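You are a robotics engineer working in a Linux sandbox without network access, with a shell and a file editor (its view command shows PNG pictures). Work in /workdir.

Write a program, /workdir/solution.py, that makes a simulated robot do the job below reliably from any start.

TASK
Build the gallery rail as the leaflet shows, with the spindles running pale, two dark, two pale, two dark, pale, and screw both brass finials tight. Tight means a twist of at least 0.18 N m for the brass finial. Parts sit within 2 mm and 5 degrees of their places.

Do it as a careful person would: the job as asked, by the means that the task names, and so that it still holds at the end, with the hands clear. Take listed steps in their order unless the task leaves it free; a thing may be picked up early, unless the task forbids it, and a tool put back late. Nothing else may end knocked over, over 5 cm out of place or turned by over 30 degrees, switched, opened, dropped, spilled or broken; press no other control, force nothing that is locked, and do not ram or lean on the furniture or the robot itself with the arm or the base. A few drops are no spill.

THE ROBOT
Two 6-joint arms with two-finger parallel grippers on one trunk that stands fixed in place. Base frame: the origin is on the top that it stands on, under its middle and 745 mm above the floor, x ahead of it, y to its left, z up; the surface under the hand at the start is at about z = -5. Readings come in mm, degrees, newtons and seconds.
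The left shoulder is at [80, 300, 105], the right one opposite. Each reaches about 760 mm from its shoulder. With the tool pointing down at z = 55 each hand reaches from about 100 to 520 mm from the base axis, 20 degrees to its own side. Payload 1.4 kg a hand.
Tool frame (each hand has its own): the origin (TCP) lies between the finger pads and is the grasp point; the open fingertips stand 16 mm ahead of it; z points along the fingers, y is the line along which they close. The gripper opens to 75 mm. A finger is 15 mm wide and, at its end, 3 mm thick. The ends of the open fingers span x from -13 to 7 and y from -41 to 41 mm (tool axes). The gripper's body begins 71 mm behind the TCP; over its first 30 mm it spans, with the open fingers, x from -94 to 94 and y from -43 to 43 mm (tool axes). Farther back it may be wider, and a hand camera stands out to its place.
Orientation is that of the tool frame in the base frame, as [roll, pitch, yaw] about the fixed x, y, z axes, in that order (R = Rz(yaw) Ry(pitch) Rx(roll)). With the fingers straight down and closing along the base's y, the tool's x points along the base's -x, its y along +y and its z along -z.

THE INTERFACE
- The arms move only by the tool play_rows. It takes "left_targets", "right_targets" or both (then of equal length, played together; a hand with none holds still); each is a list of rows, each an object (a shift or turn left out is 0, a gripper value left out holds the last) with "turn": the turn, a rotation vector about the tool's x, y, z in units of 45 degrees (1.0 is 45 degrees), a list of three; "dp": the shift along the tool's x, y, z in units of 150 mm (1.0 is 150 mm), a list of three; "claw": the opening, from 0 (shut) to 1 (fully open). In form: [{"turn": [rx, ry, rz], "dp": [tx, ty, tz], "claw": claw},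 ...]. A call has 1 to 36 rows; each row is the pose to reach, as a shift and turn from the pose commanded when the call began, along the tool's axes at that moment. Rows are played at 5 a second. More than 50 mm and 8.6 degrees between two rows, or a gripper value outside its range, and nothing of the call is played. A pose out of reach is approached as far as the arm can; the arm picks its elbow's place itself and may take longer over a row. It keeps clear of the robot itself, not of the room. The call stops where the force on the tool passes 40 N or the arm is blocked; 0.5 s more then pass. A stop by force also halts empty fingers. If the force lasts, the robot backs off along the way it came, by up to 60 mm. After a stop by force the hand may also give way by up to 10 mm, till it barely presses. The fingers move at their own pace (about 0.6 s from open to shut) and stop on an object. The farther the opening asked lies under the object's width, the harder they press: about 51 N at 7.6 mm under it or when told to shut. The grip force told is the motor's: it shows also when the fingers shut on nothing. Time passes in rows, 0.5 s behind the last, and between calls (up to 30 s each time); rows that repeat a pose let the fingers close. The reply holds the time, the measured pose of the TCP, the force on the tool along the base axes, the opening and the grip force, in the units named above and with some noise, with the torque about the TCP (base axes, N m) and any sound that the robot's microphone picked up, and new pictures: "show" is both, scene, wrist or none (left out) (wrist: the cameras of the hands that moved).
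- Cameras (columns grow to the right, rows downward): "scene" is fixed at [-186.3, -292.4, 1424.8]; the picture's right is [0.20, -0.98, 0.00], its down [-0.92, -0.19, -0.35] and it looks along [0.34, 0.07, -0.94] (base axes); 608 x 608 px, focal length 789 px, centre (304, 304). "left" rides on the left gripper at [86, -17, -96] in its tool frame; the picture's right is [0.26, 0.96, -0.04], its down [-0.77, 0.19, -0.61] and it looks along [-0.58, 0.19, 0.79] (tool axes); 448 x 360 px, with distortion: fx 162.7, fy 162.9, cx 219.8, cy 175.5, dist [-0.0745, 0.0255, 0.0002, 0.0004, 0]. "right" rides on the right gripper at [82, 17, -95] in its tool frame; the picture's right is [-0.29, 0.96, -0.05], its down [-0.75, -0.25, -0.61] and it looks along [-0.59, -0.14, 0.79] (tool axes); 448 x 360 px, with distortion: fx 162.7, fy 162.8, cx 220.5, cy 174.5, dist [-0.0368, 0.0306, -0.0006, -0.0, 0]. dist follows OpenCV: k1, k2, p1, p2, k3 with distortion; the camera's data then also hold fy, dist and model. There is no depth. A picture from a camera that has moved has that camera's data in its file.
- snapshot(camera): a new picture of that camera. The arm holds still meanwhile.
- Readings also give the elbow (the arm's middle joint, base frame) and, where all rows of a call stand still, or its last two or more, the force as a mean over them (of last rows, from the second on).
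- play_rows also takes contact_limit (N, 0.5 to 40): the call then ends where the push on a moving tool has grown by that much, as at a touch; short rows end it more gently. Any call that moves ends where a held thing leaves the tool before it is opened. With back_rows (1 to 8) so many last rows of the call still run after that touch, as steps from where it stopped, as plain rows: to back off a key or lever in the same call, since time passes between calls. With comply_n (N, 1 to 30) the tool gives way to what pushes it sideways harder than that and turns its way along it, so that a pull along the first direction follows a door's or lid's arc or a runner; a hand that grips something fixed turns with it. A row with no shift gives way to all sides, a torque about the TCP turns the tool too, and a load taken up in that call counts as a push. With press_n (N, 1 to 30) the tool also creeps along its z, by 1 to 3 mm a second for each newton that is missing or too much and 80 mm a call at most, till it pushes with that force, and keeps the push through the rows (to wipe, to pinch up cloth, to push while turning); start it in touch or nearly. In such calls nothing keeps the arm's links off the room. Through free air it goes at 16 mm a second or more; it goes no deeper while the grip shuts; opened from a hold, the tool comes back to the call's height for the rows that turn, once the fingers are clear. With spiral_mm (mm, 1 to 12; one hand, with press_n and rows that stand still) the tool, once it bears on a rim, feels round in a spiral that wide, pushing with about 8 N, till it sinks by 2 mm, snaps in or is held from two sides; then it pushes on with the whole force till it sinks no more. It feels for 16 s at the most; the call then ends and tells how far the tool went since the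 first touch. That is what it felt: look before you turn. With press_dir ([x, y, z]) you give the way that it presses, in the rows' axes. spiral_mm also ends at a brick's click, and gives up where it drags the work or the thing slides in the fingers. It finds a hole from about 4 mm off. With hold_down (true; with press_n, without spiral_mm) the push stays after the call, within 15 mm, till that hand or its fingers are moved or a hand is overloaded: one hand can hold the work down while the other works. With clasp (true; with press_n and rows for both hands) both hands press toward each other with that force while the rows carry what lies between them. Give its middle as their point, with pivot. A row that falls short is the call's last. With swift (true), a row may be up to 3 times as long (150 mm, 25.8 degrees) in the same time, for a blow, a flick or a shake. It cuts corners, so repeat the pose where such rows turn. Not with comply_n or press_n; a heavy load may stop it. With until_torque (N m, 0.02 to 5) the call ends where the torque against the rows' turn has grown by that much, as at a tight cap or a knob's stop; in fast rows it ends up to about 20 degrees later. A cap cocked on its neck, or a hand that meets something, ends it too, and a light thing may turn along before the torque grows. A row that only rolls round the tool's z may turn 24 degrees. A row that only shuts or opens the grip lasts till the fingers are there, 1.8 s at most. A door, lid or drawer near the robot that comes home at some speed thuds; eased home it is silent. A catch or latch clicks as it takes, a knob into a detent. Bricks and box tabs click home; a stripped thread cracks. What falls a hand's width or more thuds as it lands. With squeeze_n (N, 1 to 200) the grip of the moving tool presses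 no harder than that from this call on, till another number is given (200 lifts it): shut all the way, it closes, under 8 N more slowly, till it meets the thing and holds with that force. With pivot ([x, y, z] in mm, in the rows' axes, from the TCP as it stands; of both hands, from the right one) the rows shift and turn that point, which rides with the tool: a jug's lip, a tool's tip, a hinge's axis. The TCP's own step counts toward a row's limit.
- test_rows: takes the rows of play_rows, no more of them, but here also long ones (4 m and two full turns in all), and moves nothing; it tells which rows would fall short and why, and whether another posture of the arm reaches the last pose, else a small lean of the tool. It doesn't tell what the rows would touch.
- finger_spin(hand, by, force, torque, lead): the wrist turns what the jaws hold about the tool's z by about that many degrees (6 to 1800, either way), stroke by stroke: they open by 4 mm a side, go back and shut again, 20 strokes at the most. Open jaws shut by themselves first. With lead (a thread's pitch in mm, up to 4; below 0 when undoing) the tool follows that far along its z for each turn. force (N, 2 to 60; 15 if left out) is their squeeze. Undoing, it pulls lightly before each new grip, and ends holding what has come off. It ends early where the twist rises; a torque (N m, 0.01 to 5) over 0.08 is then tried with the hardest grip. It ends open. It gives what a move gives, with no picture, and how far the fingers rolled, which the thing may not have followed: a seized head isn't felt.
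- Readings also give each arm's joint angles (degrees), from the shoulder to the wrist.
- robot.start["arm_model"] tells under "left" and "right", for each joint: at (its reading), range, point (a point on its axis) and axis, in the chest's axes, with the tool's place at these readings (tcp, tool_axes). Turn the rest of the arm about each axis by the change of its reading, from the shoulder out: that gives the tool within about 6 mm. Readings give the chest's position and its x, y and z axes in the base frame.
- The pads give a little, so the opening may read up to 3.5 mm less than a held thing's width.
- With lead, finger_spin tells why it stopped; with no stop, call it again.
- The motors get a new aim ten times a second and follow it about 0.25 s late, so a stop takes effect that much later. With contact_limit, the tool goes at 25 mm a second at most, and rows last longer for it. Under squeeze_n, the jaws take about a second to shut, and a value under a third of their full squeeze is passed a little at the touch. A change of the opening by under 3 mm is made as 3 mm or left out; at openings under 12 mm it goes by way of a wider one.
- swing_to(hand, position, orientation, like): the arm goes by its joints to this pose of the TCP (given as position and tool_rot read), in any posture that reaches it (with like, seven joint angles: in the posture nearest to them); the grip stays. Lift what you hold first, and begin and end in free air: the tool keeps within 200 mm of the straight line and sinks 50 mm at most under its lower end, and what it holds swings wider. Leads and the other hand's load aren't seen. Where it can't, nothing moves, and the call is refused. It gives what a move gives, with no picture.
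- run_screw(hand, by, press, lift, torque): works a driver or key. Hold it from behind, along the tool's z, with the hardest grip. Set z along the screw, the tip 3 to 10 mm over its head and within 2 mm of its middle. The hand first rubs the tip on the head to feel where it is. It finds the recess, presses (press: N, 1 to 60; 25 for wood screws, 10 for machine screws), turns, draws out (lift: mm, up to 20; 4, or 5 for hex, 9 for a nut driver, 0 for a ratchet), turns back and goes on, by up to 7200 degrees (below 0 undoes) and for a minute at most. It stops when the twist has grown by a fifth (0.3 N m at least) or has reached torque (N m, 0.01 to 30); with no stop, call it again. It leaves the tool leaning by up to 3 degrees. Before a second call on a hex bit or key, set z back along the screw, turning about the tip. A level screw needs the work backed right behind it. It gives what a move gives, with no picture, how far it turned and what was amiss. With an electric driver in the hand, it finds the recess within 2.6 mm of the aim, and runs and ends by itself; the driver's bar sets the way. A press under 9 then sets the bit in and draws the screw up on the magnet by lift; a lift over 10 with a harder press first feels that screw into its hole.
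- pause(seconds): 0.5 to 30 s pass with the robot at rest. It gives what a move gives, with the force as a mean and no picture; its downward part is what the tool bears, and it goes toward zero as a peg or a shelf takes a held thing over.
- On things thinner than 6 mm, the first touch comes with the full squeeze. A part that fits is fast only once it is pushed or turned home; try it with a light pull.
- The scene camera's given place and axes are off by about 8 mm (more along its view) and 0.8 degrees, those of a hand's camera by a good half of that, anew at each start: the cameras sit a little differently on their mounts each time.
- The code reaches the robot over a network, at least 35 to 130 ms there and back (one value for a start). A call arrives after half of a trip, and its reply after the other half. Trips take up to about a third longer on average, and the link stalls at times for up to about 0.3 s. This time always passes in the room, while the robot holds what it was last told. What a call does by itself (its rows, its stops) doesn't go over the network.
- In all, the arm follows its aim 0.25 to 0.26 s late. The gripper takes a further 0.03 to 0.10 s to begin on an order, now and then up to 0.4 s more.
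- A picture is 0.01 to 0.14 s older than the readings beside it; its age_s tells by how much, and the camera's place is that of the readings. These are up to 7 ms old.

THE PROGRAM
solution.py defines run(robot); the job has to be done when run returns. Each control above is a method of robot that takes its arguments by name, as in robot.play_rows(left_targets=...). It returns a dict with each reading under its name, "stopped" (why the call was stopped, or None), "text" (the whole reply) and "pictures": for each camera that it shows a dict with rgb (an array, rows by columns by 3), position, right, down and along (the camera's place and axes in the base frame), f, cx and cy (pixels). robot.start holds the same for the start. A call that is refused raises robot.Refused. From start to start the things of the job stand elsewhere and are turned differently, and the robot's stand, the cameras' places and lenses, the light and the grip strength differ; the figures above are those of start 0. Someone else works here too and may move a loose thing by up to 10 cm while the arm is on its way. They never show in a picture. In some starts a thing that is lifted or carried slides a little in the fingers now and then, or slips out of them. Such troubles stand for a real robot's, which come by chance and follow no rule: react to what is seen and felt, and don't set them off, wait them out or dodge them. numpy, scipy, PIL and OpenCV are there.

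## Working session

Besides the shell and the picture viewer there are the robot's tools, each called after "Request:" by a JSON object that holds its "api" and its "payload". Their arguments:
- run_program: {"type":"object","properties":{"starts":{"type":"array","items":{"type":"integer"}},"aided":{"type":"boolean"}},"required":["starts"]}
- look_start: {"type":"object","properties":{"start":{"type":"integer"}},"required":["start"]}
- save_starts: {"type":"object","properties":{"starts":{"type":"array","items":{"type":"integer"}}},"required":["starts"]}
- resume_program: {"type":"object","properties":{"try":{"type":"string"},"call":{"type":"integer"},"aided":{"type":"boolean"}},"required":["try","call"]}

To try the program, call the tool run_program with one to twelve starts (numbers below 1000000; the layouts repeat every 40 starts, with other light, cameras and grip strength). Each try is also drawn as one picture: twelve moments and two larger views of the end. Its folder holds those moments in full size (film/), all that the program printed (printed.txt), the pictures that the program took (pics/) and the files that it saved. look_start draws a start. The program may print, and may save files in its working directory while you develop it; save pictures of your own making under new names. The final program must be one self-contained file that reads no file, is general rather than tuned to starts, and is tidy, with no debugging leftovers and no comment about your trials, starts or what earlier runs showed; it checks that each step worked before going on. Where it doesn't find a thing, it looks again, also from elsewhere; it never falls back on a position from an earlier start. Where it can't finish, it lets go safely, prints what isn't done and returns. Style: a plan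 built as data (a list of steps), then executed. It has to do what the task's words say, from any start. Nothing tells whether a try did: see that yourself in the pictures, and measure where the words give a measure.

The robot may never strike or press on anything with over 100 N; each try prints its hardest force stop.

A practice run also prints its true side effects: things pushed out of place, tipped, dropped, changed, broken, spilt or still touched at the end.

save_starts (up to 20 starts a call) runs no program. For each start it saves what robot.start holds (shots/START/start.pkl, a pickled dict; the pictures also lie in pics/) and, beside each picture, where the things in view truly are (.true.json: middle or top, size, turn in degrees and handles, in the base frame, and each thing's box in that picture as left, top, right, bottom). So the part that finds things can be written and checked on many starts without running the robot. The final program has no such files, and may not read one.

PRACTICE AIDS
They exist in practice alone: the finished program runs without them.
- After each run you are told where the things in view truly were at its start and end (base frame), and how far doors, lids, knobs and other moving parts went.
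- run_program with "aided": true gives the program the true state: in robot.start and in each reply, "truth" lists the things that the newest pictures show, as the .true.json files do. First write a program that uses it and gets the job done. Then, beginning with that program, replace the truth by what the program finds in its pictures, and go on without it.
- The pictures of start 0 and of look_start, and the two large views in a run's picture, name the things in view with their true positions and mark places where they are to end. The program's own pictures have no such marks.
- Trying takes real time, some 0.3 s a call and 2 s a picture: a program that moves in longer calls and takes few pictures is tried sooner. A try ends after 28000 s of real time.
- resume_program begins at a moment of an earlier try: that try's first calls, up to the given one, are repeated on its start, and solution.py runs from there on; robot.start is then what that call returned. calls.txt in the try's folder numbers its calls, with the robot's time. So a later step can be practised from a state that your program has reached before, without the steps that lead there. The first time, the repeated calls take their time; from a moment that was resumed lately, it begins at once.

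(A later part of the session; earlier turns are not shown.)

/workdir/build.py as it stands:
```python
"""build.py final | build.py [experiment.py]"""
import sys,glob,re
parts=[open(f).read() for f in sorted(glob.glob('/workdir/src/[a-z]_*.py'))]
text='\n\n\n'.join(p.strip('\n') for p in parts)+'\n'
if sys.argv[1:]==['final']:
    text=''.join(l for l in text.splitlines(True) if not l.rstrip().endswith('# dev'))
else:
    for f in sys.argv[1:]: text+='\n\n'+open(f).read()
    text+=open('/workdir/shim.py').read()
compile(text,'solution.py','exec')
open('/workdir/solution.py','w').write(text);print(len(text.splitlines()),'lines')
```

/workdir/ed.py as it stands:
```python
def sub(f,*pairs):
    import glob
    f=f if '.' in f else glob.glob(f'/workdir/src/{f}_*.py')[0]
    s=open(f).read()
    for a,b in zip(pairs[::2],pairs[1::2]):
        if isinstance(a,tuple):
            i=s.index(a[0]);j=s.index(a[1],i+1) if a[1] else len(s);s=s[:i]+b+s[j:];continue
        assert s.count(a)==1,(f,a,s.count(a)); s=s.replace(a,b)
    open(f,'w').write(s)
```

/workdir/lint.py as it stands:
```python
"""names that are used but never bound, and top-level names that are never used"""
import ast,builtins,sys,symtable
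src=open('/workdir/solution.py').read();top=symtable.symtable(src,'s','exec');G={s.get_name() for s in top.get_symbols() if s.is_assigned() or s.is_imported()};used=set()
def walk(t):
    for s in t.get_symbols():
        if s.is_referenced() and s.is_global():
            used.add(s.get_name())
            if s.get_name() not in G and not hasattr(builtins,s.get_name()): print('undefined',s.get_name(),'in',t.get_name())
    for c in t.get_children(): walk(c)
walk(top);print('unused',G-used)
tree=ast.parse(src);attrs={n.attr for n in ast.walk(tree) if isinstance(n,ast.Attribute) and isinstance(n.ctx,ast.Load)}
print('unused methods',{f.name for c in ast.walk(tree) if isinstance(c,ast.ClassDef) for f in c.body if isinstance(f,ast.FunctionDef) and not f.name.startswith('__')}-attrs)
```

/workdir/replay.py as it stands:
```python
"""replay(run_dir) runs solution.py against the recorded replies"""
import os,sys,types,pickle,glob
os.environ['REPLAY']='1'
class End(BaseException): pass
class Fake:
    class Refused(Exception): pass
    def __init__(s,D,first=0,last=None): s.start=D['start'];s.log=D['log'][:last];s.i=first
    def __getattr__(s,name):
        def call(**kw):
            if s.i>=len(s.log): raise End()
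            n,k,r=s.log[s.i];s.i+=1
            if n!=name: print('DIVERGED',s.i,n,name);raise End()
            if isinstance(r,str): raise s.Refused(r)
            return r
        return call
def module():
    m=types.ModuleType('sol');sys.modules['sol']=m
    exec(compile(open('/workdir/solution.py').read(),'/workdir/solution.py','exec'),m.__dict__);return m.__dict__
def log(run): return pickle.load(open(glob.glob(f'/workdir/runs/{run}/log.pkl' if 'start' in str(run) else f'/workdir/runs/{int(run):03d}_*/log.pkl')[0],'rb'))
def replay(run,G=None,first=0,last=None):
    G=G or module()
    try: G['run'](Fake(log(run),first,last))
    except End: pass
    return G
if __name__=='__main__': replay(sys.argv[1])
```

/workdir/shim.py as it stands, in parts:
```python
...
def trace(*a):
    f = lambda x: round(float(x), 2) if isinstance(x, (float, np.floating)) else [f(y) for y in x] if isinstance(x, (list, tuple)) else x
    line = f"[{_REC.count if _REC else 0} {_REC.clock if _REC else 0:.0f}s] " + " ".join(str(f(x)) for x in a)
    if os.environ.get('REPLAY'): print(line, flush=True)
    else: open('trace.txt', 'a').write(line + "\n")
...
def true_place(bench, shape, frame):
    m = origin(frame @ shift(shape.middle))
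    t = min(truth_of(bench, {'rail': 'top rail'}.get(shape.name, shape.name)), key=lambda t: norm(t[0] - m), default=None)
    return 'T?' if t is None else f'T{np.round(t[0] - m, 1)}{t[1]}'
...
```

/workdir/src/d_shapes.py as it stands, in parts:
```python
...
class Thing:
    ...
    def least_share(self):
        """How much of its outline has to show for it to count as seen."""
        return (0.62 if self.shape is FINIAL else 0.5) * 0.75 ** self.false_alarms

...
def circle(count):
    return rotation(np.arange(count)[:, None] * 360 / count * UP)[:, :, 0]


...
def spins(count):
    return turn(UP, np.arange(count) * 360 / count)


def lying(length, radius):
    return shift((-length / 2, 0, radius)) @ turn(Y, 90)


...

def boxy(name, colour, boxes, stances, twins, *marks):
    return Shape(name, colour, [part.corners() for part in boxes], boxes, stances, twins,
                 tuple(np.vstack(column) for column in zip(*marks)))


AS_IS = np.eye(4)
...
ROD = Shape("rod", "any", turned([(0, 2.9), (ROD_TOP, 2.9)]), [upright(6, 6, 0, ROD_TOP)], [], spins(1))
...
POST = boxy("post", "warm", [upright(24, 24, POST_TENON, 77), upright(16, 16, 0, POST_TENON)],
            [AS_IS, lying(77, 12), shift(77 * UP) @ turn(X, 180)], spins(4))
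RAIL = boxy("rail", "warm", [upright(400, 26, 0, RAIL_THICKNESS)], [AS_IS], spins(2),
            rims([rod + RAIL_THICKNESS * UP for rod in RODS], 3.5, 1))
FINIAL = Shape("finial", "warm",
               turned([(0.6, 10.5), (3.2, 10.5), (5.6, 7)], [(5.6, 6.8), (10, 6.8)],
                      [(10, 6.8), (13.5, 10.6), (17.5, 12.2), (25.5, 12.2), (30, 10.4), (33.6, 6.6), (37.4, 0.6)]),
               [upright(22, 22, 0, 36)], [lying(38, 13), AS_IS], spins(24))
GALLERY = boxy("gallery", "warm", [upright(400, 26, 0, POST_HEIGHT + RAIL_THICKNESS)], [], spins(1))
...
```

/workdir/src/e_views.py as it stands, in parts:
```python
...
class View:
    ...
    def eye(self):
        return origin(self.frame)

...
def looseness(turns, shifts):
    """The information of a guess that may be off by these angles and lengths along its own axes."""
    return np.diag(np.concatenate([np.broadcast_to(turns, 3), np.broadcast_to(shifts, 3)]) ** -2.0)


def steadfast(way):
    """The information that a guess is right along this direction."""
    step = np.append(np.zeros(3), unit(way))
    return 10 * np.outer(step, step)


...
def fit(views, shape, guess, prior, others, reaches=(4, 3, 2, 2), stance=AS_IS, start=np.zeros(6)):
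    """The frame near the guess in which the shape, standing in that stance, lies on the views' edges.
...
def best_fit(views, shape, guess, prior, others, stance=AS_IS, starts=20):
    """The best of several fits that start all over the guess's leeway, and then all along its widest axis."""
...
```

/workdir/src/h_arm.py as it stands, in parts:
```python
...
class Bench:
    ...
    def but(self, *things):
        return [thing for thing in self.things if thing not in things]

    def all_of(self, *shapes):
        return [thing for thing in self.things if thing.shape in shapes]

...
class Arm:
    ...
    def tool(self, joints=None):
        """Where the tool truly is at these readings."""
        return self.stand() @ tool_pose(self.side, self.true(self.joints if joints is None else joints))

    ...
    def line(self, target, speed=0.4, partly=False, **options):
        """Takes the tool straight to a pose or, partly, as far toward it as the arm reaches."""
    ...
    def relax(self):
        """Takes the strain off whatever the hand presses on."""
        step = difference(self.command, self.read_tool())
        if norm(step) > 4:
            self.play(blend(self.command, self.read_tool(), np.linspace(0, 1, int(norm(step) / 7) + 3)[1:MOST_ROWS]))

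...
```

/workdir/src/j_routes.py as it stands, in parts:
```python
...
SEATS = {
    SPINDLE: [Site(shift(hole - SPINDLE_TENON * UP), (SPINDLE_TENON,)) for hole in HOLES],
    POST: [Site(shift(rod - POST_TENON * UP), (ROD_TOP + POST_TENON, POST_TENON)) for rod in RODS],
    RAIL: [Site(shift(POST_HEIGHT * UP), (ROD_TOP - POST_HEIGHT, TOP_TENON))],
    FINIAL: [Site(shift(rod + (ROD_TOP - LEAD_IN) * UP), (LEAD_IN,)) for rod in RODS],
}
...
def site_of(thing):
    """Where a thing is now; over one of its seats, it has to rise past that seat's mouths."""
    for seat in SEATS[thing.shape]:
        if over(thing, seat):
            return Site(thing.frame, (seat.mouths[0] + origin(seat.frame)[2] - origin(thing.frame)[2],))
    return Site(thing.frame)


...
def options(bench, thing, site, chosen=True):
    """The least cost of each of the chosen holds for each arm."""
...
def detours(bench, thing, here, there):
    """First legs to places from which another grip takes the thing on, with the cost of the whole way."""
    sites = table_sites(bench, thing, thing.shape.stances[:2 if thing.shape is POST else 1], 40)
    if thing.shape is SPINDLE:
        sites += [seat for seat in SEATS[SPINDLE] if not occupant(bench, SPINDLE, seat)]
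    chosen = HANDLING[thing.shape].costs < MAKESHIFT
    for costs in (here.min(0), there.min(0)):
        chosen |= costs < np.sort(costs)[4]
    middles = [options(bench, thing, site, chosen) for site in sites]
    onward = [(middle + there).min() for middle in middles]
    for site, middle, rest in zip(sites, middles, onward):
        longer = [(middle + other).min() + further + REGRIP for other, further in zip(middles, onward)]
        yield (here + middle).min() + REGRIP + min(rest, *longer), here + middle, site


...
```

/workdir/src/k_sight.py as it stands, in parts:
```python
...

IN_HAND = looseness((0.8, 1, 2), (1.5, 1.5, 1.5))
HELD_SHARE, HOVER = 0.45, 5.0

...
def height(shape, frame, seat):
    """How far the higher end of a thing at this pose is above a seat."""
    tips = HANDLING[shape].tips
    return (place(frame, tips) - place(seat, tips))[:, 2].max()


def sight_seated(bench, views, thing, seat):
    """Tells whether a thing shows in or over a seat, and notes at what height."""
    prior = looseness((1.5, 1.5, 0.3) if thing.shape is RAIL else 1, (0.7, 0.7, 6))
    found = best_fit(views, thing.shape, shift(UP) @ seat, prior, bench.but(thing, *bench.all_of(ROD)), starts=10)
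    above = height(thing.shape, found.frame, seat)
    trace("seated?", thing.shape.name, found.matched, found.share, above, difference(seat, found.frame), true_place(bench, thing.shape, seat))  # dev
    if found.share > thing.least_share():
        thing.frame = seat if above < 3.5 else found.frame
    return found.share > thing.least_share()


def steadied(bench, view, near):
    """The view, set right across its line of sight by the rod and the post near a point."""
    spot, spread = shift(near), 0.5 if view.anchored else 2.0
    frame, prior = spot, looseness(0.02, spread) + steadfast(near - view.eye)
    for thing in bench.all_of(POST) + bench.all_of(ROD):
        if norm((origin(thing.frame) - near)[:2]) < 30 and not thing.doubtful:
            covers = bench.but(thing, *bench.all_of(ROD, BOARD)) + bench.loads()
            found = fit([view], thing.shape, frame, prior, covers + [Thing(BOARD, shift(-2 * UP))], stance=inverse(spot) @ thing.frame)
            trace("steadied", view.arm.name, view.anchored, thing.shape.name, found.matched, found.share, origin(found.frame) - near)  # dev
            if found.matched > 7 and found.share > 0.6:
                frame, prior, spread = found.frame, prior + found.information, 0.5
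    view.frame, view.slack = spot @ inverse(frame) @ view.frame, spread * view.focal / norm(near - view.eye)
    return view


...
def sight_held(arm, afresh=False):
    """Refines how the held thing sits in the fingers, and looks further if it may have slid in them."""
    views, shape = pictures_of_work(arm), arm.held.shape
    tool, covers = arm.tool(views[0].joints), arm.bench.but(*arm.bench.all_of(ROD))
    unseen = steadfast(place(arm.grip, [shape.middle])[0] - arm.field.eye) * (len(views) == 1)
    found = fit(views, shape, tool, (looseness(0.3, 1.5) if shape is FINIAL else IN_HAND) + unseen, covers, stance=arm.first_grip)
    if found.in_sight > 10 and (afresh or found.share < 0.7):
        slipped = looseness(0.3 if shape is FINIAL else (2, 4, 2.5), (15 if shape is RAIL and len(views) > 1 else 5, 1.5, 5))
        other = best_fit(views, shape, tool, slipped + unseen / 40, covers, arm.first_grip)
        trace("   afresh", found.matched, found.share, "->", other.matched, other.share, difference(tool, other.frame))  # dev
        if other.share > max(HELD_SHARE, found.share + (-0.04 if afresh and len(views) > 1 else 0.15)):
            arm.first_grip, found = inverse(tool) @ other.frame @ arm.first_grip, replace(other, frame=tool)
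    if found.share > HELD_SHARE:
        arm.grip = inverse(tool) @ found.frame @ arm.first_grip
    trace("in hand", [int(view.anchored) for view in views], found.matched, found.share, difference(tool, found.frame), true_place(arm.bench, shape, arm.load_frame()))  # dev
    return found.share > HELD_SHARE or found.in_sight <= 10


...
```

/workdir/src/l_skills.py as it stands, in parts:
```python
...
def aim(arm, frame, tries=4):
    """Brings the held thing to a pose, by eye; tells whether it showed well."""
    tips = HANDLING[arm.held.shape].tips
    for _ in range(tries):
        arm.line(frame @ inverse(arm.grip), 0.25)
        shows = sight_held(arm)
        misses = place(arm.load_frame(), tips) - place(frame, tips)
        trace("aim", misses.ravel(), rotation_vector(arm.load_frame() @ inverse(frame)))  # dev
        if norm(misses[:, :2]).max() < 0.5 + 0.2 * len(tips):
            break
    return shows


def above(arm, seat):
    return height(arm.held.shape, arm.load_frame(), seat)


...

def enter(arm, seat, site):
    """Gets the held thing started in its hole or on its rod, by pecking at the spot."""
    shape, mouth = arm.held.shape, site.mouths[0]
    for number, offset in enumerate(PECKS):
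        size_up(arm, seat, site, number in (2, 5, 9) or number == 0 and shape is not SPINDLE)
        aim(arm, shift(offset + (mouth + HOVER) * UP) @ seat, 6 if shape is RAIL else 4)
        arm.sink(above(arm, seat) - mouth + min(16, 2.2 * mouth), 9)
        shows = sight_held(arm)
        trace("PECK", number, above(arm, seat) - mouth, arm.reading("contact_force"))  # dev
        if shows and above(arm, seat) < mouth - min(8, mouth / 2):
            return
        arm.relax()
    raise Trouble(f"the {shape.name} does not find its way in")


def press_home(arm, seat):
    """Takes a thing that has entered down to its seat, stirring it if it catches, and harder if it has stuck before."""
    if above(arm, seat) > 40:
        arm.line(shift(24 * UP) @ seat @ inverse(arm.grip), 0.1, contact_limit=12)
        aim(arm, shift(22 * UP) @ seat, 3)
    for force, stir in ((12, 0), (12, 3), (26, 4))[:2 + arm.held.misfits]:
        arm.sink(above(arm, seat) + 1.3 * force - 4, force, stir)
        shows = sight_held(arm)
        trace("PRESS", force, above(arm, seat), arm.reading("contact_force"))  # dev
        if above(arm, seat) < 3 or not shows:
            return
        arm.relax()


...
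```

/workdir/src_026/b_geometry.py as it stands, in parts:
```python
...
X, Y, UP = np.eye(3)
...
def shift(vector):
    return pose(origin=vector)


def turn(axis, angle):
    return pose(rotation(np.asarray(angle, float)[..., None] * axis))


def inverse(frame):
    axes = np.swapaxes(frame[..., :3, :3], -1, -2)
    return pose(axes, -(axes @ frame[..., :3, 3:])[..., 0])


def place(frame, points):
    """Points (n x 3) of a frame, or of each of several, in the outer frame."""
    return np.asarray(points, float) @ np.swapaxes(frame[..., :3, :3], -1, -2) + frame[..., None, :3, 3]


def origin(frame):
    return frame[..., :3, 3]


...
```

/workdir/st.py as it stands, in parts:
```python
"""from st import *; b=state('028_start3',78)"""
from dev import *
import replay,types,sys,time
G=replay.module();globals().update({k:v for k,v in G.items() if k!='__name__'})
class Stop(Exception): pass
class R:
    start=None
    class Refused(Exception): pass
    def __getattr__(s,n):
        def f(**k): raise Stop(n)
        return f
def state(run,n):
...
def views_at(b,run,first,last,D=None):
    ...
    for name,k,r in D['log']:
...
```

View /workdir/v/a.png

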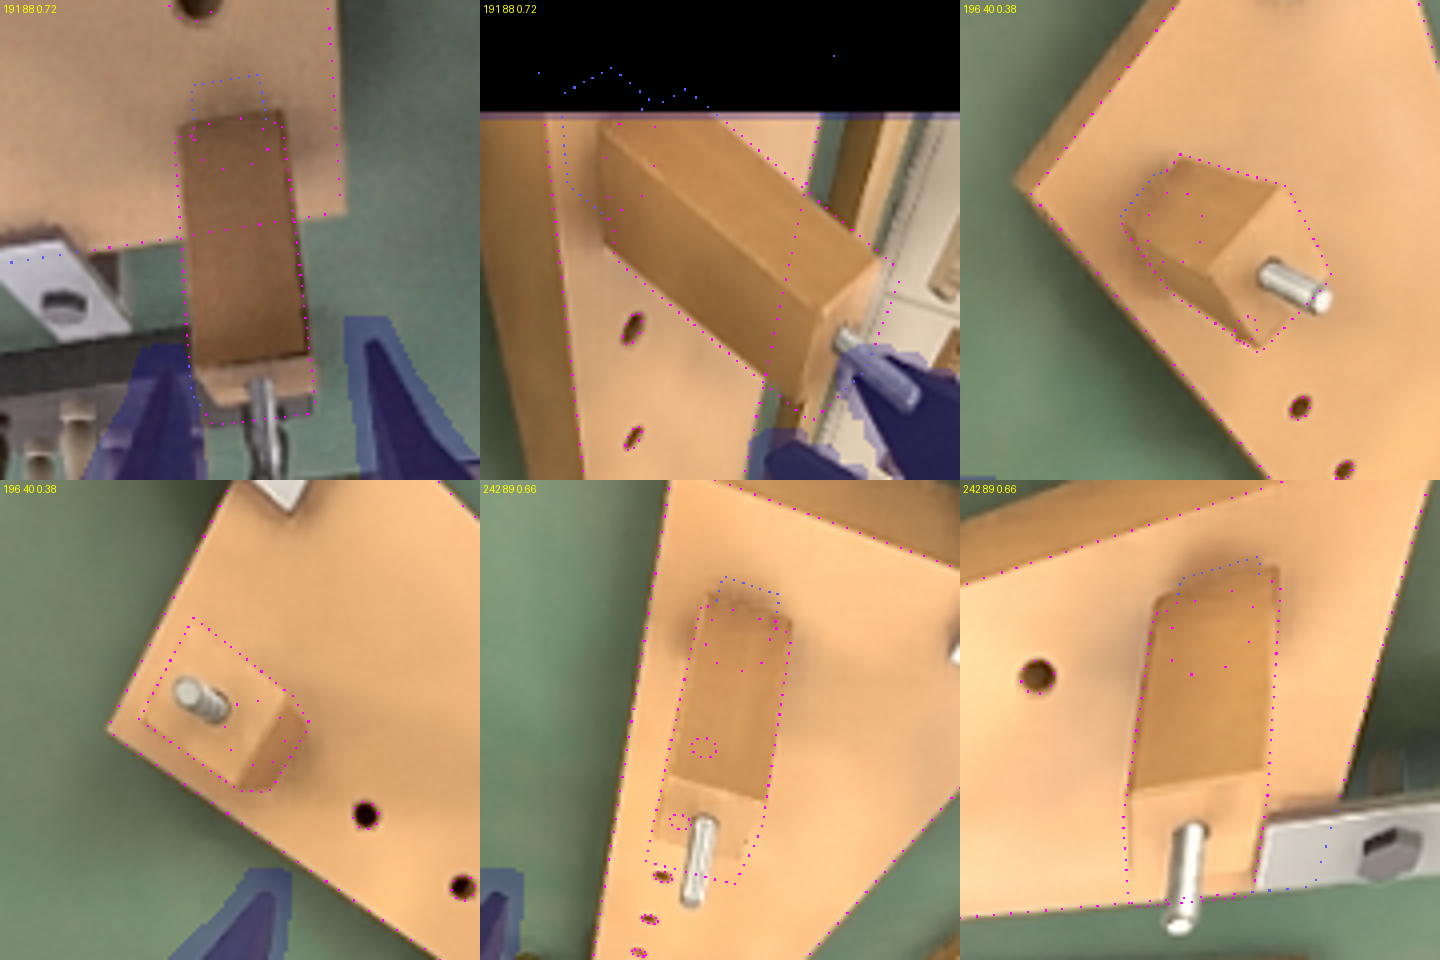

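```bash
cd /workdir && python - <<'E'
from ed import sub
sub('d','''def boxy(''','''def brim(width, height):
    """Marks where the sides of a square post meet its top."""
    faces = np.repeat(circle(4), 5, 0)
    points = width * (faces / 2 + np.cross(faces, UP) * np.resize(np.linspace(-1, 1, 5) / 3, 20)[:, None])
    return points + height * UP, np.tile(UP, (20, 1)), faces


def boxy(''',
"shift(77 * UP) @ turn(X, 180)], spins(4))","shift(77 * UP) @ turn(X, 180)], spins(4), brim(24, 77))",
"[lying(38, 13), AS_IS], spins(24))","[lying(38, 13), AS_IS, shift(34 * UP) @ turn(X, 180)], spins(24))")
sub('k',("def sight_seated","def steadied"),'''def sight_seated(bench, views, thing, seat):
    """Tells whether a thing shows in a seat or, clearly better, stuck above it; notes which."""
    shape, covers = thing.shape, bench.but(thing, *bench.all_of(ROD))
    turns = (1.5, 1.5, 0.3) if shape is RAIL else 1
    found = replace(fit(views, shape, seat, looseness(0.4, 0.8), covers, (3, 2, 2)), frame=seat)
    stuck = best_fit(views, shape, shift(UP) @ seat, looseness(turns, (0.7, 0.7, 7)), covers, starts=10)
    trace("seated?", shape.name, found.matched, found.share, stuck.share, height(shape, stuck.frame, seat), height(shape, thing.frame, seat), true_place(bench, shape, seat))  # dev
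    margin = 0.12 if height(shape, thing.frame, seat) < HOME else 0.04
    if shape is not FINIAL and height(shape, stuck.frame, seat) > HOME and stuck.share > found.share + margin:
        found = stuck
    if found.share > 0.75 * thing.least_share():
        thing.frame = found.frame
    return thing.frame is found.frame and found.share > 0.75 * thing.least_share()


''',
'''    return thing.frame is found.frame and found.share > 0.75 * thing.least_share()''','''    return shows''',
'''    if found.share > 0.75 * thing.least_share():''','''    if shows := found.share > 0.75 * thing.least_share():''',
("IN_HAND = ","HELD_SHARE"),"",
"HELD_SHARE, HOVER = 0.45, 5.0","HELD_SHARE, HOVER, HOME = 0.45, 5.0, 3.2",
("    unseen = steadfast(","        other = best_fit"),'''    if shape is FINIAL and views[0].eye[2] < origin(tool)[2] + 15:
        views = views[-1:]          # brass does not stand out against the room
    unseen = steadfast(place(arm.grip, [shape.middle])[0] - origin(inverse(tool) @ views[0].frame)) * (len(views) == 1)
    turns = np.array((0.3, 0.5, 0.3) if shape is FINIAL else (0.8, 1, 2))
    found = fit(views, shape, tool, looseness(turns, 1.5) + unseen, covers, stance=arm.first_grip)
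    if found.in_sight > 10 and (afresh or found.share < 0.7):
        turns += (0, 10 * (found.share < 0.7), 0) if shape is FINIAL else (1.2, 3, 0.5)
        slipped = looseness(turns, (15 if shape is RAIL and len(views) > 1 else 5, 1.5, 5))
''')
sub('l','''def enter(arm''','''def start_thread(arm, seat):
    """Turns a finial a little on its rod and pulls at it lightly, so that it only stays down if the thread has caught."""
    arm.line(shift(-5 * UP) @ seat @ turn(UP, -18) @ inverse(seat) @ arm.tool(), 0.3, partly=True)
    arm.relax()
    arm.line(shift(28 * UP) @ arm.tool(), 0.15, partly=True)


def enter(arm''',
'''        shows = sight_held(arm)
        trace("PECK"''','''        if shape is FINIAL:
            start_thread(arm, seat)
        shows = sight_held(arm)
        trace("PECK"''',
'''        if shows and above(arm, seat) < mouth - min(8, mouth / 2):''','''        if shows and above(arm, seat) < (mouth + 2 if shape is FINIAL else mouth - min(8, mouth / 2)):''',
"if above(arm, seat) < 3 or not shows:","if above(arm, seat) < HOME or not shows:",
'''        press_home(arm, seat)
    else:''','''        if thing.shape is not FINIAL:
            press_home(arm, seat)
    else:''')
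E
python build.py; python lint.py | tail -5; ./tr 028_start7 242 345 'route|STATE|REPLY|gripped'; cat > t13.py <<'E'
from st import *
b=state('028_start7',271)
p=[p for p in b.all_of(POST) if p.frame[2,2]<.5][0]
here=options(b,p,site_of(p));there=options(b,p,SEATS[POST][1]);print(here.round(0).tolist(),there.round(0).tolist(),options(b,p,SEATS[POST][0]).round(0).tolist(),sep='\n')
for k in range(6):
    t=time.time();L=sorted(x[0] for x in detours(b,p,here,options(b,p,SEATS[POST][0])));print(np.round(L[:8],1),time.time()-t)
E
python t13.py | sed 's/inf/-/g; s/\.0//g'
```

```text
2287 lines
unused {'load_state', 'leaning_cost'}
unused methods set()
242 route post 2.68 left 3 direct
248 gripped 23.2 [0.26 -0.07 0.1 -0.8 0.2 -0.6] T[-2. 12.1 -5.]0
271 STATE set the left post on its rod
271 STATE TROUBLE no arm can bring the post to its place
271 route post 30.99 right 26 [327.26 18.5 -16.]
278 gripped 23.2 [0.36 0.17 -0.0 0.3 -0.3 -2.8] T[-1.6 10.2 -1.6]90
286 route post 20.78 right 7 [-187.31 -94.6 -28.]
293 gripped 23.2 [-0.88 -0.22 -0.0 0.3 4.0 -0.7] T[-1.4 11.1 -0.5]90
302 route post 2.47 right 3 direct
309 gripped 23.0 [0.05 0.08 0.0 0.0 0.0 0.0] T[0.8 10.3 -1.8]0
341 STATE set the right post on its rod
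341 route spindle 1.45 left 2 direct
[[-, -, -, -, -, -, -, -, -, -, -, -, -, -, -, -, -, -, -, -, -, -, -, -, -, -, -, -, -, -, -, -, -, -, -], [-, -, -, -, -, -, -, -, -, -, -, -, -, -, -, -, -, -, -, -, -, -, -, -, 3, 3, 3, -, -, -, -, -, -, -, -]]
[[-, -, -, -, -, -, -, -, -, -, -, -, -, -, -, -, -, 7, 6, -, -, -, -, -, -, -, -, -, -, -, -, -, -, -, -], [-, -, -, 2, -, -, -, -, -, -, 8, 7, 6, 7, 7, 7, -, -, -, -, -, -, -, -, -, -, -, -, -, -, -, -, -, -, -]]
[[3, 2, 2, 2, -, -, 6, 4, -, 7, 7, 7, 8, -, -, -, 5, 5, 5, 5, 5, 5, 5, 5, -, -, -, -, -, -, -, -, -, -, -], [3, 2, 2, -, -, 7, 5, 4, 5, 7, 7, 7, -, -, 11, 9, 6, 6, 5, 5, 5, 5, 5, 5, -, -, -, -, -, -, -, -, -, -, -]]
[21.7 23.2 34.5 34.7  -  -  -  -] 0.6019191741943359
[22.5 22.9 23.4 33.1  -  -  -  -] 0.6498363018035889
[22.4 23.  35.2 35.5  -  -  -  -] 0.6015539169311523
[21.6 21.8 22.4 22.5 39.1  -  -  -] 0.5855598449707031
[27.8 37.5 41.1 41.9  -  -  -  -] 0.5886673927307129
[22.6 23.8 25.3 35.4 36.4  -  -  -] 0.5981409549713135
```

```bash
cd /workdir && python - <<'E'
from ed import sub
sub('j',"thing.shape.stances[:2 if thing.shape is POST else 1], 40)","thing.shape.stances[:2 if thing.shape is POST else 1], 90)")
E
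python build.py; cat > sm <<'E'
#!/bin/bash
# sm RUN: summary of each try
for d in /workdir/runs/$1_*; do echo "== $(basename $d) calls $(wc -l < $d/calls.txt) pecks $(grep -c PECK $d/trace.txt) routes $(grep -c route $d/trace.txt): $(tail -1 $d/printed.txt | cut -c1-70)"
grep -E "TROUBLE|heard|Error|passed its limit" $d/trace.txt | sed -E 's/^\[([0-9]+) [0-9]+s\]/\1/; s/STATE TROUBLE//' | cut -c1-90 | head -${2:-12}; done
E
chmod +x sm
```

```text
2287 lines
```

Request:
{"api": "run_program", "payload": {"starts": [1,3,5,16,17,20,31,32], "aided": true}}

```text
start 1: the program ran to its end; ended at 717 s after 495 calls; force stops 0; side effects: none; picture: runs/033_start1/film.png
truly, at the start (base frame, mm): ash spindle middle [365.0, 125.0, 48.0], turned -171.0 degrees; walnut spindle middle [334.0, 156.0, 48.0], turned 120.0 degrees; walnut spindle middle [428.0, 63.0, 48.0], turned 102.0 degrees; ash spindle middle [463.0, 99.0, 48.0], turned 56.0 degrees; ash spindle middle [432.0, 130.0, 48.0], turned 139.0 degrees; walnut spindle middle [397.0, 94.0, 48.0], turned 59.0 degrees; walnut spindle middle [401.0, 161.0, 48.0], turned 75.0 degrees; ash spindle middle [370.0, 192.0, 48.0], turned 78.0 degrees; gallery post middle [414.0, -493.0, 36.0], turned 42.0 degrees; gallery post middle [129.0, -190.0, 36.0], turned -157.0 degrees; top rail middle [339.0, -232.0, 6.0], turned -107.0 degrees; brass finial middle [166.0, -475.0, 11.0], turned 1.0 degrees; gallery rail leaflet middle [521.0, -192.0, 131.0], turned -104.0 degrees; spindle block middle [399.0, 128.0, 10.0], turned -135.0 degrees; post block middle [290.0, -543.0, 10.0], turned -104.0 degrees
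truly, at the end (base frame, mm): ash spindle middle [201.0, -296.0, 52.0], turned 122.0 degrees; walnut spindle middle [209.0, -257.0, 52.0], turned 36.0 degrees; walnut spindle middle [251.0, -61.0, 52.0], turned 39.0 degrees; ash spindle middle [259.0, -22.0, 52.0], turned -24.0 degrees; ash spindle middle [234.0, -139.0, 52.0], turned 73.0 degrees; walnut spindle middle [242.0, -100.0, 52.0], turned 24.0 degrees; walnut spindle middle [218.0, -217.0, 52.0], turned 17.0 degrees; ash spindle middle [226.0, -178.0, 52.0], turned 22.0 degrees; gallery post middle [193.0, -335.0, 47.0], turned 78.0 degrees; gallery post middle [267.0, 18.0, 47.0], turned -102.0 degrees; top rail middle [230.0, -159.0, 94.0], turned -102.0 degrees; brass finial middle [267.0, 18.0, 125.0], turned -133.0 degrees; brass finial middle [208.0, -394.0, 11.0], turned 141.0 degrees; post block middle [290.0, -543.0, 10.0], turned -104.0 degrees
Trying to lay the top rail on: the rail does not show where it was put.
Trying to put the right finial on its rod: no arm can bring the finial to its place.
Trying to put the right finial on its rod: no arm can bring the finial to its place.
Trying to put the right finial on its rod: no arm can bring the finial to its place.
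Trying to put the right finial on its rod: no arm can bring the finial to its place.
Trying to put the right finial on its rod: no arm can bring the finial to its place.
Trying to put the right finial on its rod: no arm can bring the finial to its place.
Trying to put the right finial on its rod: no arm can bring the finial to its place.
Not done: put the right finial on its rod; screw the left finial tight; screw the right finial tight; take the hands clear.

start 3: the program ran to its end; ended at 1119 s after 658 calls; force stops 0; side effects: none; picture: runs/033_start3/film.png
truly, at the start (base frame, mm): ash spindle middle [277.0, 22.0, 49.0], turned 2.0 degrees; walnut spindle middle [245.0, -8.0, 49.0], turned 44.0 degrees; walnut spindle middle [179.0, 0.0, 49.0], turned 133.0 degrees; ash spindle middle [213.0, -37.0, 49.0], turned -65.0 degrees; ash spindle middle [180.0, -67.0, 49.0], turned -25.0 degrees; walnut spindle middle [244.0, 59.0, 49.0], turned -134.0 degrees; walnut spindle middle [211.0, 29.0, 49.0], turned 25.0 degrees; ash spindle middle [146.0, -30.0, 49.0], turned 137.0 degrees; gallery post middle [583.0, -653.0, 37.0], turned -81.0 degrees; gallery post middle [469.0, -619.0, 37.0], turned 15.0 degrees; top rail middle [546.0, -179.0, 7.0], turned -55.0 degrees; brass finial middle [330.0, -303.0, 12.0], turned -89.0 degrees; brass finial middle [334.0, -536.0, 12.0], turned 144.0 degrees; gallery rail leaflet middle [687.0, -112.0, 131.0], turned -52.0 degrees; spindle block middle [212.0, -4.0, 11.0], turned -47.0 degrees; post block middle [725.0, -465.0, 29.0], turned -108.0 degrees
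truly, at the end (base frame, mm): ash spindle middle [311.0, -146.0, 53.0], turned -112.0 degrees; walnut spindle middle [336.0, -177.0, 53.0], turned 17.0 degrees; walnut spindle middle [458.0, -335.0, 53.0], turned 51.0 degrees; ash spindle middle [385.0, -241.0, 53.0], turned -161.0 degrees; ash spindle middle [409.0, -272.0, 53.0], turned -97.0 degrees; walnut spindle middle [360.0, -209.0, 53.0], turned -173.0 degrees; walnut spindle middle [434.0, -304.0, 53.0], turned -70.0 degrees; ash spindle middle [483.0, -367.0, 53.0], turned 12.0 degrees; gallery post middle [508.0, -398.0, 48.0], turned -51.0 degrees; gallery post middle [286.0, -114.0, 48.0], turned 129.0 degrees; top rail middle [397.0, -257.0, 95.0], turned -52.0 degrees; brass finial middle [508.0, -398.0, 120.0], turned -128.0 degrees; brass finial middle [286.0, -114.0, 120.0], turned -148.0 degrees
The gallery rail is built and both finials are tight.

start 5: the program ran to its end; ended at 778 s after 571 calls; force stops 0; side effects: none; picture: runs/033_start5/film.png
truly, at the start (base frame, mm): ash spindle middle [399.0, 130.0, 50.0], turned -107.0 degrees; walnut spindle middle [340.0, 99.0, 50.0], turned -115.0 degrees; walnut spindle middle [423.0, 68.0, 50.0], turned -143.0 degrees; ash spindle middle [440.0, 115.0, 50.0], turned 132.0 degrees; ash spindle middle [358.0, 146.0, 50.0], turned -124.0 degrees; walnut spindle middle [381.0, 83.0, 50.0], turned -85.0 degrees; walnut spindle middle [299.0, 114.0, 50.0], turned 26.0 degrees; ash spindle middle [317.0, 161.0, 50.0], turned 118.0 degrees; gallery post middle [90.0, -469.0, 38.0], turned -150.0 degrees; top rail middle [440.0, -186.0, 8.0], turned -98.0 degrees; brass finial middle [147.0, -612.0, 13.0], turned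 -128.0 degrees; brass finial middle [201.0, -350.0, 13.0], turned -170.0 degrees; spindle block middle [370.0, 115.0, 12.0], turned -111.0 degrees; gallery rail leaflet middle [595.0, -203.0, 132.0], turned -91.0 degrees; post block middle [249.0, -639.0, 12.0], turned -126.0 degrees
truly, at the end (base frame, mm): ash spindle middle [242.0, -394.0, 54.0], turned 93.0 degrees; walnut spindle middle [271.0, -196.0, 54.0], turned -86.0 degrees; walnut spindle middle [248.0, -354.0, 54.0], turned 90.0 degrees; ash spindle middle [283.0, -117.0, 54.0], turned 68.0 degrees; ash spindle middle [260.0, -275.0, 54.0], turned 152.0 degrees; walnut spindle middle [254.0, -315.0, 54.0], turned -169.0 degrees; walnut spindle middle [277.0, -157.0, 54.0], turned 54.0 degrees; ash spindle middle [266.0, -236.0, 54.0], turned 129.0 degrees; gallery post middle [237.0, -433.0, 49.0], turned -8.0 degrees; gallery post middle [289.0, -77.0, 49.0], turned 172.0 degrees; top rail middle [263.0, -256.0, 96.0], turned -98.0 degrees; brass finial middle [289.0, -77.0, 127.0], turned -97.0 degrees; brass finial middle [201.0, -350.0, 13.0], turned -170.0 degrees; post block middle [249.0, -639.0, 12.0], turned -126.0 degrees; spice drawer middle [264.0, 912.0, 21.0], turned -98.0 degrees
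Trying to lay the top rail on: the rail slipped out of the fingers.
Trying to put the left finial on its rod: the finial slipped out of the fingers.
Trying to put the right finial on its rod: no arm can bring the finial to its place.
Trying to put the right finial on its rod: no arm can bring the finial to its place.
Trying to put the right finial on its rod: no arm can bring the finial to its place.
Trying to put the right finial on its rod: no arm can bring the finial to its place.
Trying to put the right finial on its rod: no arm can bring the finial to its place.
Trying to put the right finial on its rod: no arm can bring the finial to its place.
Trying to put the right finial on its rod: no arm can bring the finial to its place.
Not done: put the right finial on its rod; screw the left finial tight; screw the right finial tight; take the hands clear.

start 16: the program ran to its end; ended at 730 s after 339 calls; force stops 0; side effects: none; picture: runs/033_start16/film.png
truly, at the start (base frame, mm): ash spindle middle [248.0, 23.0, 44.0], turned 54.0 degrees; walnut spindle middle [206.0, 36.0, 44.0], turned 10.0 degrees; walnut spindle middle [122.0, 63.0, 44.0], turned -176.0 degrees; ash spindle middle [164.0, 50.0, 44.0], turned 166.0 degrees; ash spindle middle [263.0, 70.0, 44.0], turned -147.0 degrees; walnut spindle middle [138.0, 111.0, 44.0], turned 12.0 degrees; walnut spindle middle [179.0, 97.0, 44.0], turned 173.0 degrees; ash spindle middle [221.0, 84.0, 44.0], turned -164.0 degrees; gallery post middle [534.0, -490.0, 33.0], turned -156.0 degrees; gallery post middle [365.0, -592.0, 33.0], turned 0.0 degrees; top rail middle [463.0, -260.0, 2.0], turned -92.0 degrees; brass finial middle [290.0, -263.0, 7.0], turned -96.0 degrees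; brass finial middle [341.0, -536.0, 7.0], turned 46.0 degrees; gallery rail leaflet middle [617.0, -230.0, 127.0], turned -86.0 degrees; spindle block middle [193.0, 67.0, 6.0], turned -108.0 degrees; post block middle [515.0, -597.0, 6.0], turned -76.0 degrees
truly, at the end (base frame, mm): ash spindle middle [248.0, 23.0, 44.0], turned 54.0 degrees; walnut spindle middle [206.0, 36.0, 44.0], turned 10.0 degrees; walnut spindle middle [122.0, 63.0, 44.0], turned -176.0 degrees; ash spindle middle [164.0, 50.0, 44.0], turned 166.0 degrees; ash spindle middle [263.0, 70.0, 44.0], turned -147.0 degrees; walnut spindle middle [138.0, 111.0, 44.0], turned 12.0 degrees; walnut spindle middle [179.0, 97.0, 44.0], turned 173.0 degrees; ash spindle middle [221.0, 84.0, 44.0], turned -164.0 degrees; gallery post middle [534.0, -490.0, 33.0], turned -156.0 degrees; gallery post middle [365.0, -592.0, 33.0], turned 0.0 degrees; top rail middle [463.0, -260.0, 2.0], turned -92.0 degrees; brass finial middle [290.0, -263.0, 7.0], turned -96.0 degrees; brass finial middle [341.0, -536.0, 7.0], turned 46.0 degrees; spice drawer middle [47.0, 881.0, 15.0], turned -84.0 degrees; chest top middle [228.0, 910.0, 21.0], turned -84.0 degrees; post block middle [515.0, -597.0, 6.0], turned -76.0 degrees
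Trying to find the parts: a post is still missing.
Trying to find the parts: a post is still missing.
Trying to find the parts: a post is still missing.
Trying to find the parts: a post is still missing.
Trying to find the parts: a post is still missing.
Trying to find the parts: a post is still missing.
Trying to find the parts: a post is still missing.
Not done: find the parts; tell the pale spindles from the dark ones; lay the finials within reach; set the left post on its rod; set the right post on its rod; stand a pale spindle in hole 1; stand a dark spindle in hole 2; stand a dark spindle in hole 3; stand a pale spindle in hole 4; stand a pale spindle in hole 5; stand a dark spindle in hole 6; stand a dark spindle in hole 7; stand a pale spindle in hole 8; check the row; lay the top rail on; put the left finial on its rod; put the right finial on its rod; screw the left finial tight; screw the right finial tight; take the hands clear.

start 17: the program ran to its end; ended at 1099 s after 636 calls; force stops 0; side effects: none; picture: runs/033_start17/film.png
truly, at the start (base frame, mm): ash spindle middle [153.0, 558.0, 46.0], turned -162.0 degrees; walnut spindle middle [180.0, 516.0, 46.0], turned 171.0 degrees; walnut spindle middle [143.0, 492.0, 46.0], turned 174.0 degrees; ash spindle middle [228.0, 605.0, 46.0], turned -162.0 degrees; ash spindle middle [190.0, 581.0, 46.0], turned 12.0 degrees; walnut spindle middle [217.0, 539.0, 46.0], turned 50.0 degrees; walnut spindle middle [254.0, 563.0, 46.0], turned -91.0 degrees; ash spindle middle [116.0, 534.0, 46.0], turned -87.0 degrees; gallery post middle [294.0, -266.0, 34.0], turned 21.0 degrees; gallery post middle [380.0, -247.0, 34.0], turned 112.0 degrees; top rail middle [401.0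, 187.0, 3.0], turned -84.0 degrees; brass finial middle [339.0, -142.0, 8.0], turned -147.0 degrees; brass finial middle [166.0, -13.0, 8.0], turned -71.0 degrees; gallery rail leaflet middle [556.0, 361.0, 128.0], turned -87.0 degrees; post block middle [472.0, -89.0, 7.0], turned -124.0 degrees; spindle block middle [185.0, 549.0, 7.0], turned -58.0 degrees
truly, at the end (base frame, mm): ash spindle middle [277.0, 181.0, 50.0], turned 73.0 degrees; walnut spindle middle [286.0, 142.0, 50.0], turned 45.0 degrees; walnut spindle middle [296.0, 103.0, 50.0], turned 61.0 degrees; ash spindle middle [240.0, 337.0, 50.0], turned 89.0 degrees; ash spindle middle [268.0, 220.0, 50.0], turned -92.0 degrees; walnut spindle middle [258.0, 259.0, 50.0], turned -61.0 degrees; walnut spindle middle [249.0, 298.0, 50.0], turned 175.0 degrees; ash spindle middle [305.0, 64.0, 50.0], turned 110.0 degrees; gallery post middle [231.0, 376.0, 45.0], turned 104.0 degrees; gallery post middle [314.0, 25.0, 45.0], turned 104.0 degrees; top rail middle [273.0, 201.0, 91.0], turned -77.0 degrees; brass finial middle [314.0, 25.0, 116.0], turned -171.0 degrees; brass finial middle [231.0, 376.0, 116.0], turned -108.0 degrees; spindle block middle [185.0, 548.0, 7.0], turned -57.0 degrees
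The gallery rail is built and both finials are tight.

start 20: the program ran to its end; ended at 307 s after 142 calls; force stops 0; side effects: none; picture: runs/033_start20/film.png
truly, at the start (base frame, mm): ash spindle middle [415.0, 255.0, 47.0], turned -44.0 degrees; walnut spindle middle [458.0, 248.0, 47.0], turned -28.0 degrees; walnut spindle middle [372.0, 263.0, 47.0], turned 15.0 degrees; ash spindle middle [328.0, 270.0, 47.0], turned -81.0 degrees; ash spindle middle [380.0, 312.0, 47.0], turned -95.0 degrees; walnut spindle middle [467.0, 297.0, 47.0], turned 127.0 degrees; walnut spindle middle [423.0, 305.0, 47.0], turned 137.0 degrees; ash spindle middle [336.0, 319.0, 47.0], turned -167.0 degrees; gallery post middle [51.0, -128.0, 8.0], turned 5.0 degrees; gallery post middle [252.0, -534.0, 35.0], turned 124.0 degrees; top rail middle [395.0, -59.0, 4.0], turned -94.0 degrees; brass finial middle [164.0, -139.0, 9.0], turned -44.0 degrees; brass finial middle [441.0, -343.0, 9.0], turned -98.0 degrees; spindle block middle [397.0, 284.0, 8.0], turned -99.0 degrees; post block middle [328.0, -471.0, 8.0], turned -57.0 degrees; gallery rail leaflet middle [590.0, -132.0, 129.0], turned -90.0 degrees
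truly, at the end (base frame, mm): ash spindle middle [415.0, 255.0, 47.0], turned -44.0 degrees; walnut spindle middle [458.0, 248.0, 47.0], turned -28.0 degrees; walnut spindle middle [372.0, 263.0, 47.0], turned 15.0 degrees; ash spindle middle [328.0, 270.0, 47.0], turned -81.0 degrees; ash spindle middle [380.0, 312.0, 47.0], turned -95.0 degrees; walnut spindle middle [467.0, 297.0, 47.0], turned 127.0 degrees; walnut spindle middle [423.0, 305.0, 47.0], turned 137.0 degrees; ash spindle middle [336.0, 319.0, 47.0], turned -167.0 degrees; gallery post middle [51.0, -128.0, 8.0], turned 5.0 degrees; gallery post middle [288.0, 105.0, 46.0], turned -92.0 degrees; top rail middle [395.0, -59.0, 4.0], turned -94.0 degrees; brass finial middle [164.0, -139.0, 9.0], turned -44.0 degrees; brass finial middle [441.0, -343.0, 9.0], turned -98.0 degrees; post block middle [328.0, -471.0, 8.0], turned -57.0 degrees; spindle block middle [397.0, 284.0, 8.0], turned -99.0 degrees
Trying to tell the pale spindles from the dark ones: the pale and the dark spindles cannot be told apart.
Trying to set the right post on its rod: no arm can bring the post to its place.
Trying to set the right post on its rod: no arm can bring the post to its place.
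Trying to set the right post on its rod: no arm can bring the post to its place.
Trying to set the right post on its rod: no arm can bring the post to its place.
Trying to set the right post on its rod: no arm can bring the post to its place.
Trying to set the right post on its rod: no arm can bring the post to its place.
Trying to set the right post on its rod: no arm can bring the post to its place.
Not done: set the right post on its rod; stand a pale spindle in hole 1; stand a dark spindle in hole 2; stand a dark spindle in hole 3; stand a pale spindle in hole 4; stand a pale spindle in hole 5; stand a dark spindle in hole 6; stand a dark spindle in hole 7; stand a pale spindle in hole 8; check the row; lay the top rail on; put the left finial on its rod; put the right finial on its rod; screw the left finial tight; screw the right finial tight; take the hands clear.

start 31: the program ran to its end; ended at 560 s after 271 calls; force stops 0; side effects: none; picture: runs/033_start31/film.png
truly, at the start (base frame, mm): ash spindle middle [231.0, 111.0, 44.0], turned -10.0 degrees; walnut spindle middle [297.0, 225.0, 44.0], turned 156.0 degrees; walnut spindle middle [188.0, 136.0, 44.0], turned 21.0 degrees; ash spindle middle [210.0, 174.0, 44.0], turned -35.0 degrees; ash spindle middle [232.0, 212.0, 44.0], turned 3.0 degrees; walnut spindle middle [275.0, 187.0, 44.0], turned 156.0 degrees; walnut spindle middle [253.0, 149.0, 44.0], turned -48.0 degrees; ash spindle middle [254.0, 250.0, 44.0], turned -20.0 degrees; gallery post middle [419.0, -478.0, 32.0], turned 97.0 degrees; gallery post middle [409.0, -313.0, 32.0], turned -95.0 degrees; top rail middle [467.0, -103.0, 2.0], turned -43.0 degrees; brass finial middle [376.0, -538.0,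 7.0], turned 101.0 degrees; brass finial middle [715.0, -312.0, 7.0], turned -131.0 degrees; spindle block middle [242.0, 180.0, 6.0], turned -30.0 degrees; post block middle [608.0, -412.0, 6.0], turned -27.0 degrees; gallery rail leaflet middle [600.0, -36.0, 126.0], turned -48.0 degrees
truly, at the end (base frame, mm): ash spindle middle [231.0, 111.0, 44.0], turned -10.0 degrees; walnut spindle middle [297.0, 225.0, 44.0], turned 156.0 degrees; walnut spindle middle [188.0, 136.0, 44.0], turned 21.0 degrees; ash spindle middle [210.0, 174.0, 44.0], turned -35.0 degrees; ash spindle middle [232.0, 212.0, 44.0], turned 3.0 degrees; walnut spindle middle [275.0, 187.0, 44.0], turned 156.0 degrees; walnut spindle middle [253.0, 149.0, 44.0], turned -48.0 degrees; ash spindle middle [254.0, 250.0, 44.0], turned -20.0 degrees; gallery post middle [462.0, -138.0, 30.0], turned -140.0 degrees; gallery post middle [238.0, -38.0, 43.0], turned -50.0 degrees; top rail middle [467.0, -103.0, 2.0], turned -43.0 degrees; brass finial middle [376.0, -538.0, 7.0], turned 101.0 degrees; brass finial middle [715.0, -312.0, 7.0], turned -131.0 degrees; spindle block middle [242.0, 180.0, 6.0], turned -30.0 degrees
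Trying to set the left post on its rod: the post slipped out of the fingers.
Trying to set the left post on its rod: the post is nowhere to be seen.
Trying to set the left post on its rod: the post is nowhere to be seen.
Trying to set the left post on its rod: the post is nowhere to be seen.
Trying to set the right post on its rod: no arm can bring the post to its place.
Trying to set the right post on its rod: no arm can bring the post to its place.
Trying to set the right post on its rod: no arm can bring the post to its place.
Trying to set the right post on its rod: no arm can bring the post to its place.
Trying to set the right post on its rod: no arm can bring the post to its place.
Trying to set the right post on its rod: no arm can bring the post to its place.
Trying to set the right post on its rod: no arm can bring the post to its place.
Not done: set the right post on its rod; stand a pale spindle in hole 1; stand a dark spindle in hole 2; stand a dark spindle in hole 3; stand a pale spindle in hole 4; stand a pale spindle in hole 5; stand a dark spindle in hole 6; stand a dark spindle in hole 7; stand a pale spindle in hole 8; check the row; lay the top rail on; put the left finial on its rod; put the right finial on its rod; screw the left finial tight; screw the right finial tight; take the hands clear.

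start 32: the program ran to its end; ended at 1190 s after 670 calls; force stops 0; side effects: none; picture: runs/033_start32/film.png
truly, at the start (base frame, mm): ash spindle middle [312.0, 74.0, 41.0], turned 7.0 degrees; walnut spindle middle [395.0, 105.0, 41.0], turned 136.0 degrees; walnut spindle middle [353.0, 89.0, 41.0], turned 95.0 degrees; ash spindle middle [377.0, 152.0, 41.0], turned -136.0 degrees; ash spindle middle [436.0, 120.0, 41.0], turned 46.0 degrees; walnut spindle middle [418.0, 167.0, 41.0], turned -126.0 degrees; walnut spindle middle [336.0, 136.0, 41.0], turned -152.0 degrees; ash spindle middle [295.0, 121.0, 41.0], turned 33.0 degrees; gallery post middle [90.0, -464.0, 29.0], turned -38.0 degrees; gallery post middle [252.0, -561.0, 29.0], turned -166.0 degrees; top rail middle [428.0, -267.0, -1.0], turned -96.0 degrees; brass finial middle [140.0, -238.0, 4.0], turned 166.0 degrees; brass finial middle [204.0, -357.0, 4.0], turned 2.0 degrees; spindle block middle [365.0, 120.0, 3.0], turned -69.0 degrees; gallery rail leaflet middle [587.0, -192.0, 124.0], turned -98.0 degrees; post block middle [333.0, -596.0, 3.0], turned -91.0 degrees
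truly, at the end (base frame, mm): ash spindle middle [293.0, -70.0, 45.0], turned -37.0 degrees; walnut spindle middle [266.0, -308.0, 45.0], turned 142.0 degrees; walnut spindle middle [284.0, -149.0, 45.0], turned 116.0 degrees; ash spindle middle [275.0, -229.0, 45.0], turned -118.0 degrees; ash spindle middle [261.0, -348.0, 45.0], turned -18.0 degrees; walnut spindle middle [289.0, -110.0, 45.0], turned -178.0 degrees; walnut spindle middle [270.0, -269.0, 45.0], turned -151.0 degrees; ash spindle middle [280.0, -189.0, 45.0], turned 50.0 degrees; gallery post middle [256.0, -388.0, 40.0], turned 85.0 degrees; gallery post middle [298.0, -30.0, 40.0], turned -6.0 degrees; top rail middle [277.0, -209.0, 87.0], turned 83.0 degrees; brass finial middle [298.0, -30.0, 112.0], turned 93.0 degrees; brass finial middle [256.0, -388.0, 112.0], turned 146.0 degrees; post block middle [333.0, -596.0, 3.0], turned -91.0 degrees
Trying to stand a pale spindle in hole 1: there is no free way for the arm.
Trying to put the right finial on its rod: the hand met something on its way to the finial.
The gallery rail is built and both finials are tight.
```

```bash
cd /workdir; ./sm 033
```

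```text
== 033_start1 calls 495 pecks 13 routes 13: Not done: put the right finial on its rod; screw the left finial tight
454  the rail does not show where it was put
493  no arm can bring the finial to its place
493  no arm can bring the finial to its place
493  no arm can bring the finial to its place
493  no arm can bring the finial to its place
493  no arm can bring the finial to its place
493  no arm can bring the finial to its place
493  no arm can bring the finial to its place
== 033_start16 calls 339 pecks 0 routes 0: Not done: find the parts; tell the pale spindles from the dark ones; l
105  a post is still missing
144  a post is still missing
184  a post is still missing
226  a post is still missing
266  a post is still missing
302  a post is still missing
339  a post is still missing
== 033_start17 calls 636 pecks 14 routes 14: The gallery rail is built and both finials are tight.
== 033_start20 calls 142 pecks 1 routes 1: Not done: set the right post on its rod; stand a pale spindle in hole 
87  the pale and the dark spindles cannot be told apart
140  no arm can bring the post to its place
140  no arm can bring the post to its place
140  no arm can bring the post to its place
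140  no arm can bring the post to its place
140  no arm can bring the post to its place
140  no arm can bring the post to its place
140  no arm can bring the post to its place
== 033_start3 calls 658 pecks 15 routes 15: The gallery rail is built and both finials are tight.
== 033_start31 calls 271 pecks 1 routes 2: Not done: set the right post on its rod; stand a pale spindle in hole 
79 REPLY heard: thud
79  the post slipped out of the fingers
119  the post is nowhere to be seen
168  the post is nowhere to be seen
217  the post is nowhere to be seen
269  no arm can bring the post to its place
269  no arm can bring the post to its place
269  no arm can bring the post to its place
269  no arm can bring the post to its place
269  no arm can bring the post to its place
269  no arm can bring the post to its place
269  no arm can bring the post to its place
== 033_start32 calls 670 pecks 16 routes 17: The gallery rail is built and both finials are tight.
169  there is no free way for the arm
499  the hand met something on its way to the finial
== 033_start5 calls 571 pecks 17 routes 14: Not done: put the right finial on its rod; screw the left finial tight
429  the rail slipped out of the fingers
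489  the finial slipped out of the fingers
569  no arm can bring the finial to its place
569  no arm can bring the finial to its place
569  no arm can bring the finial to its place
569  no arm can bring the finial to its place
569  no arm can bring the finial to its place
569  no arm can bring the finial to its place
569  no arm can bring the finial to its place
```

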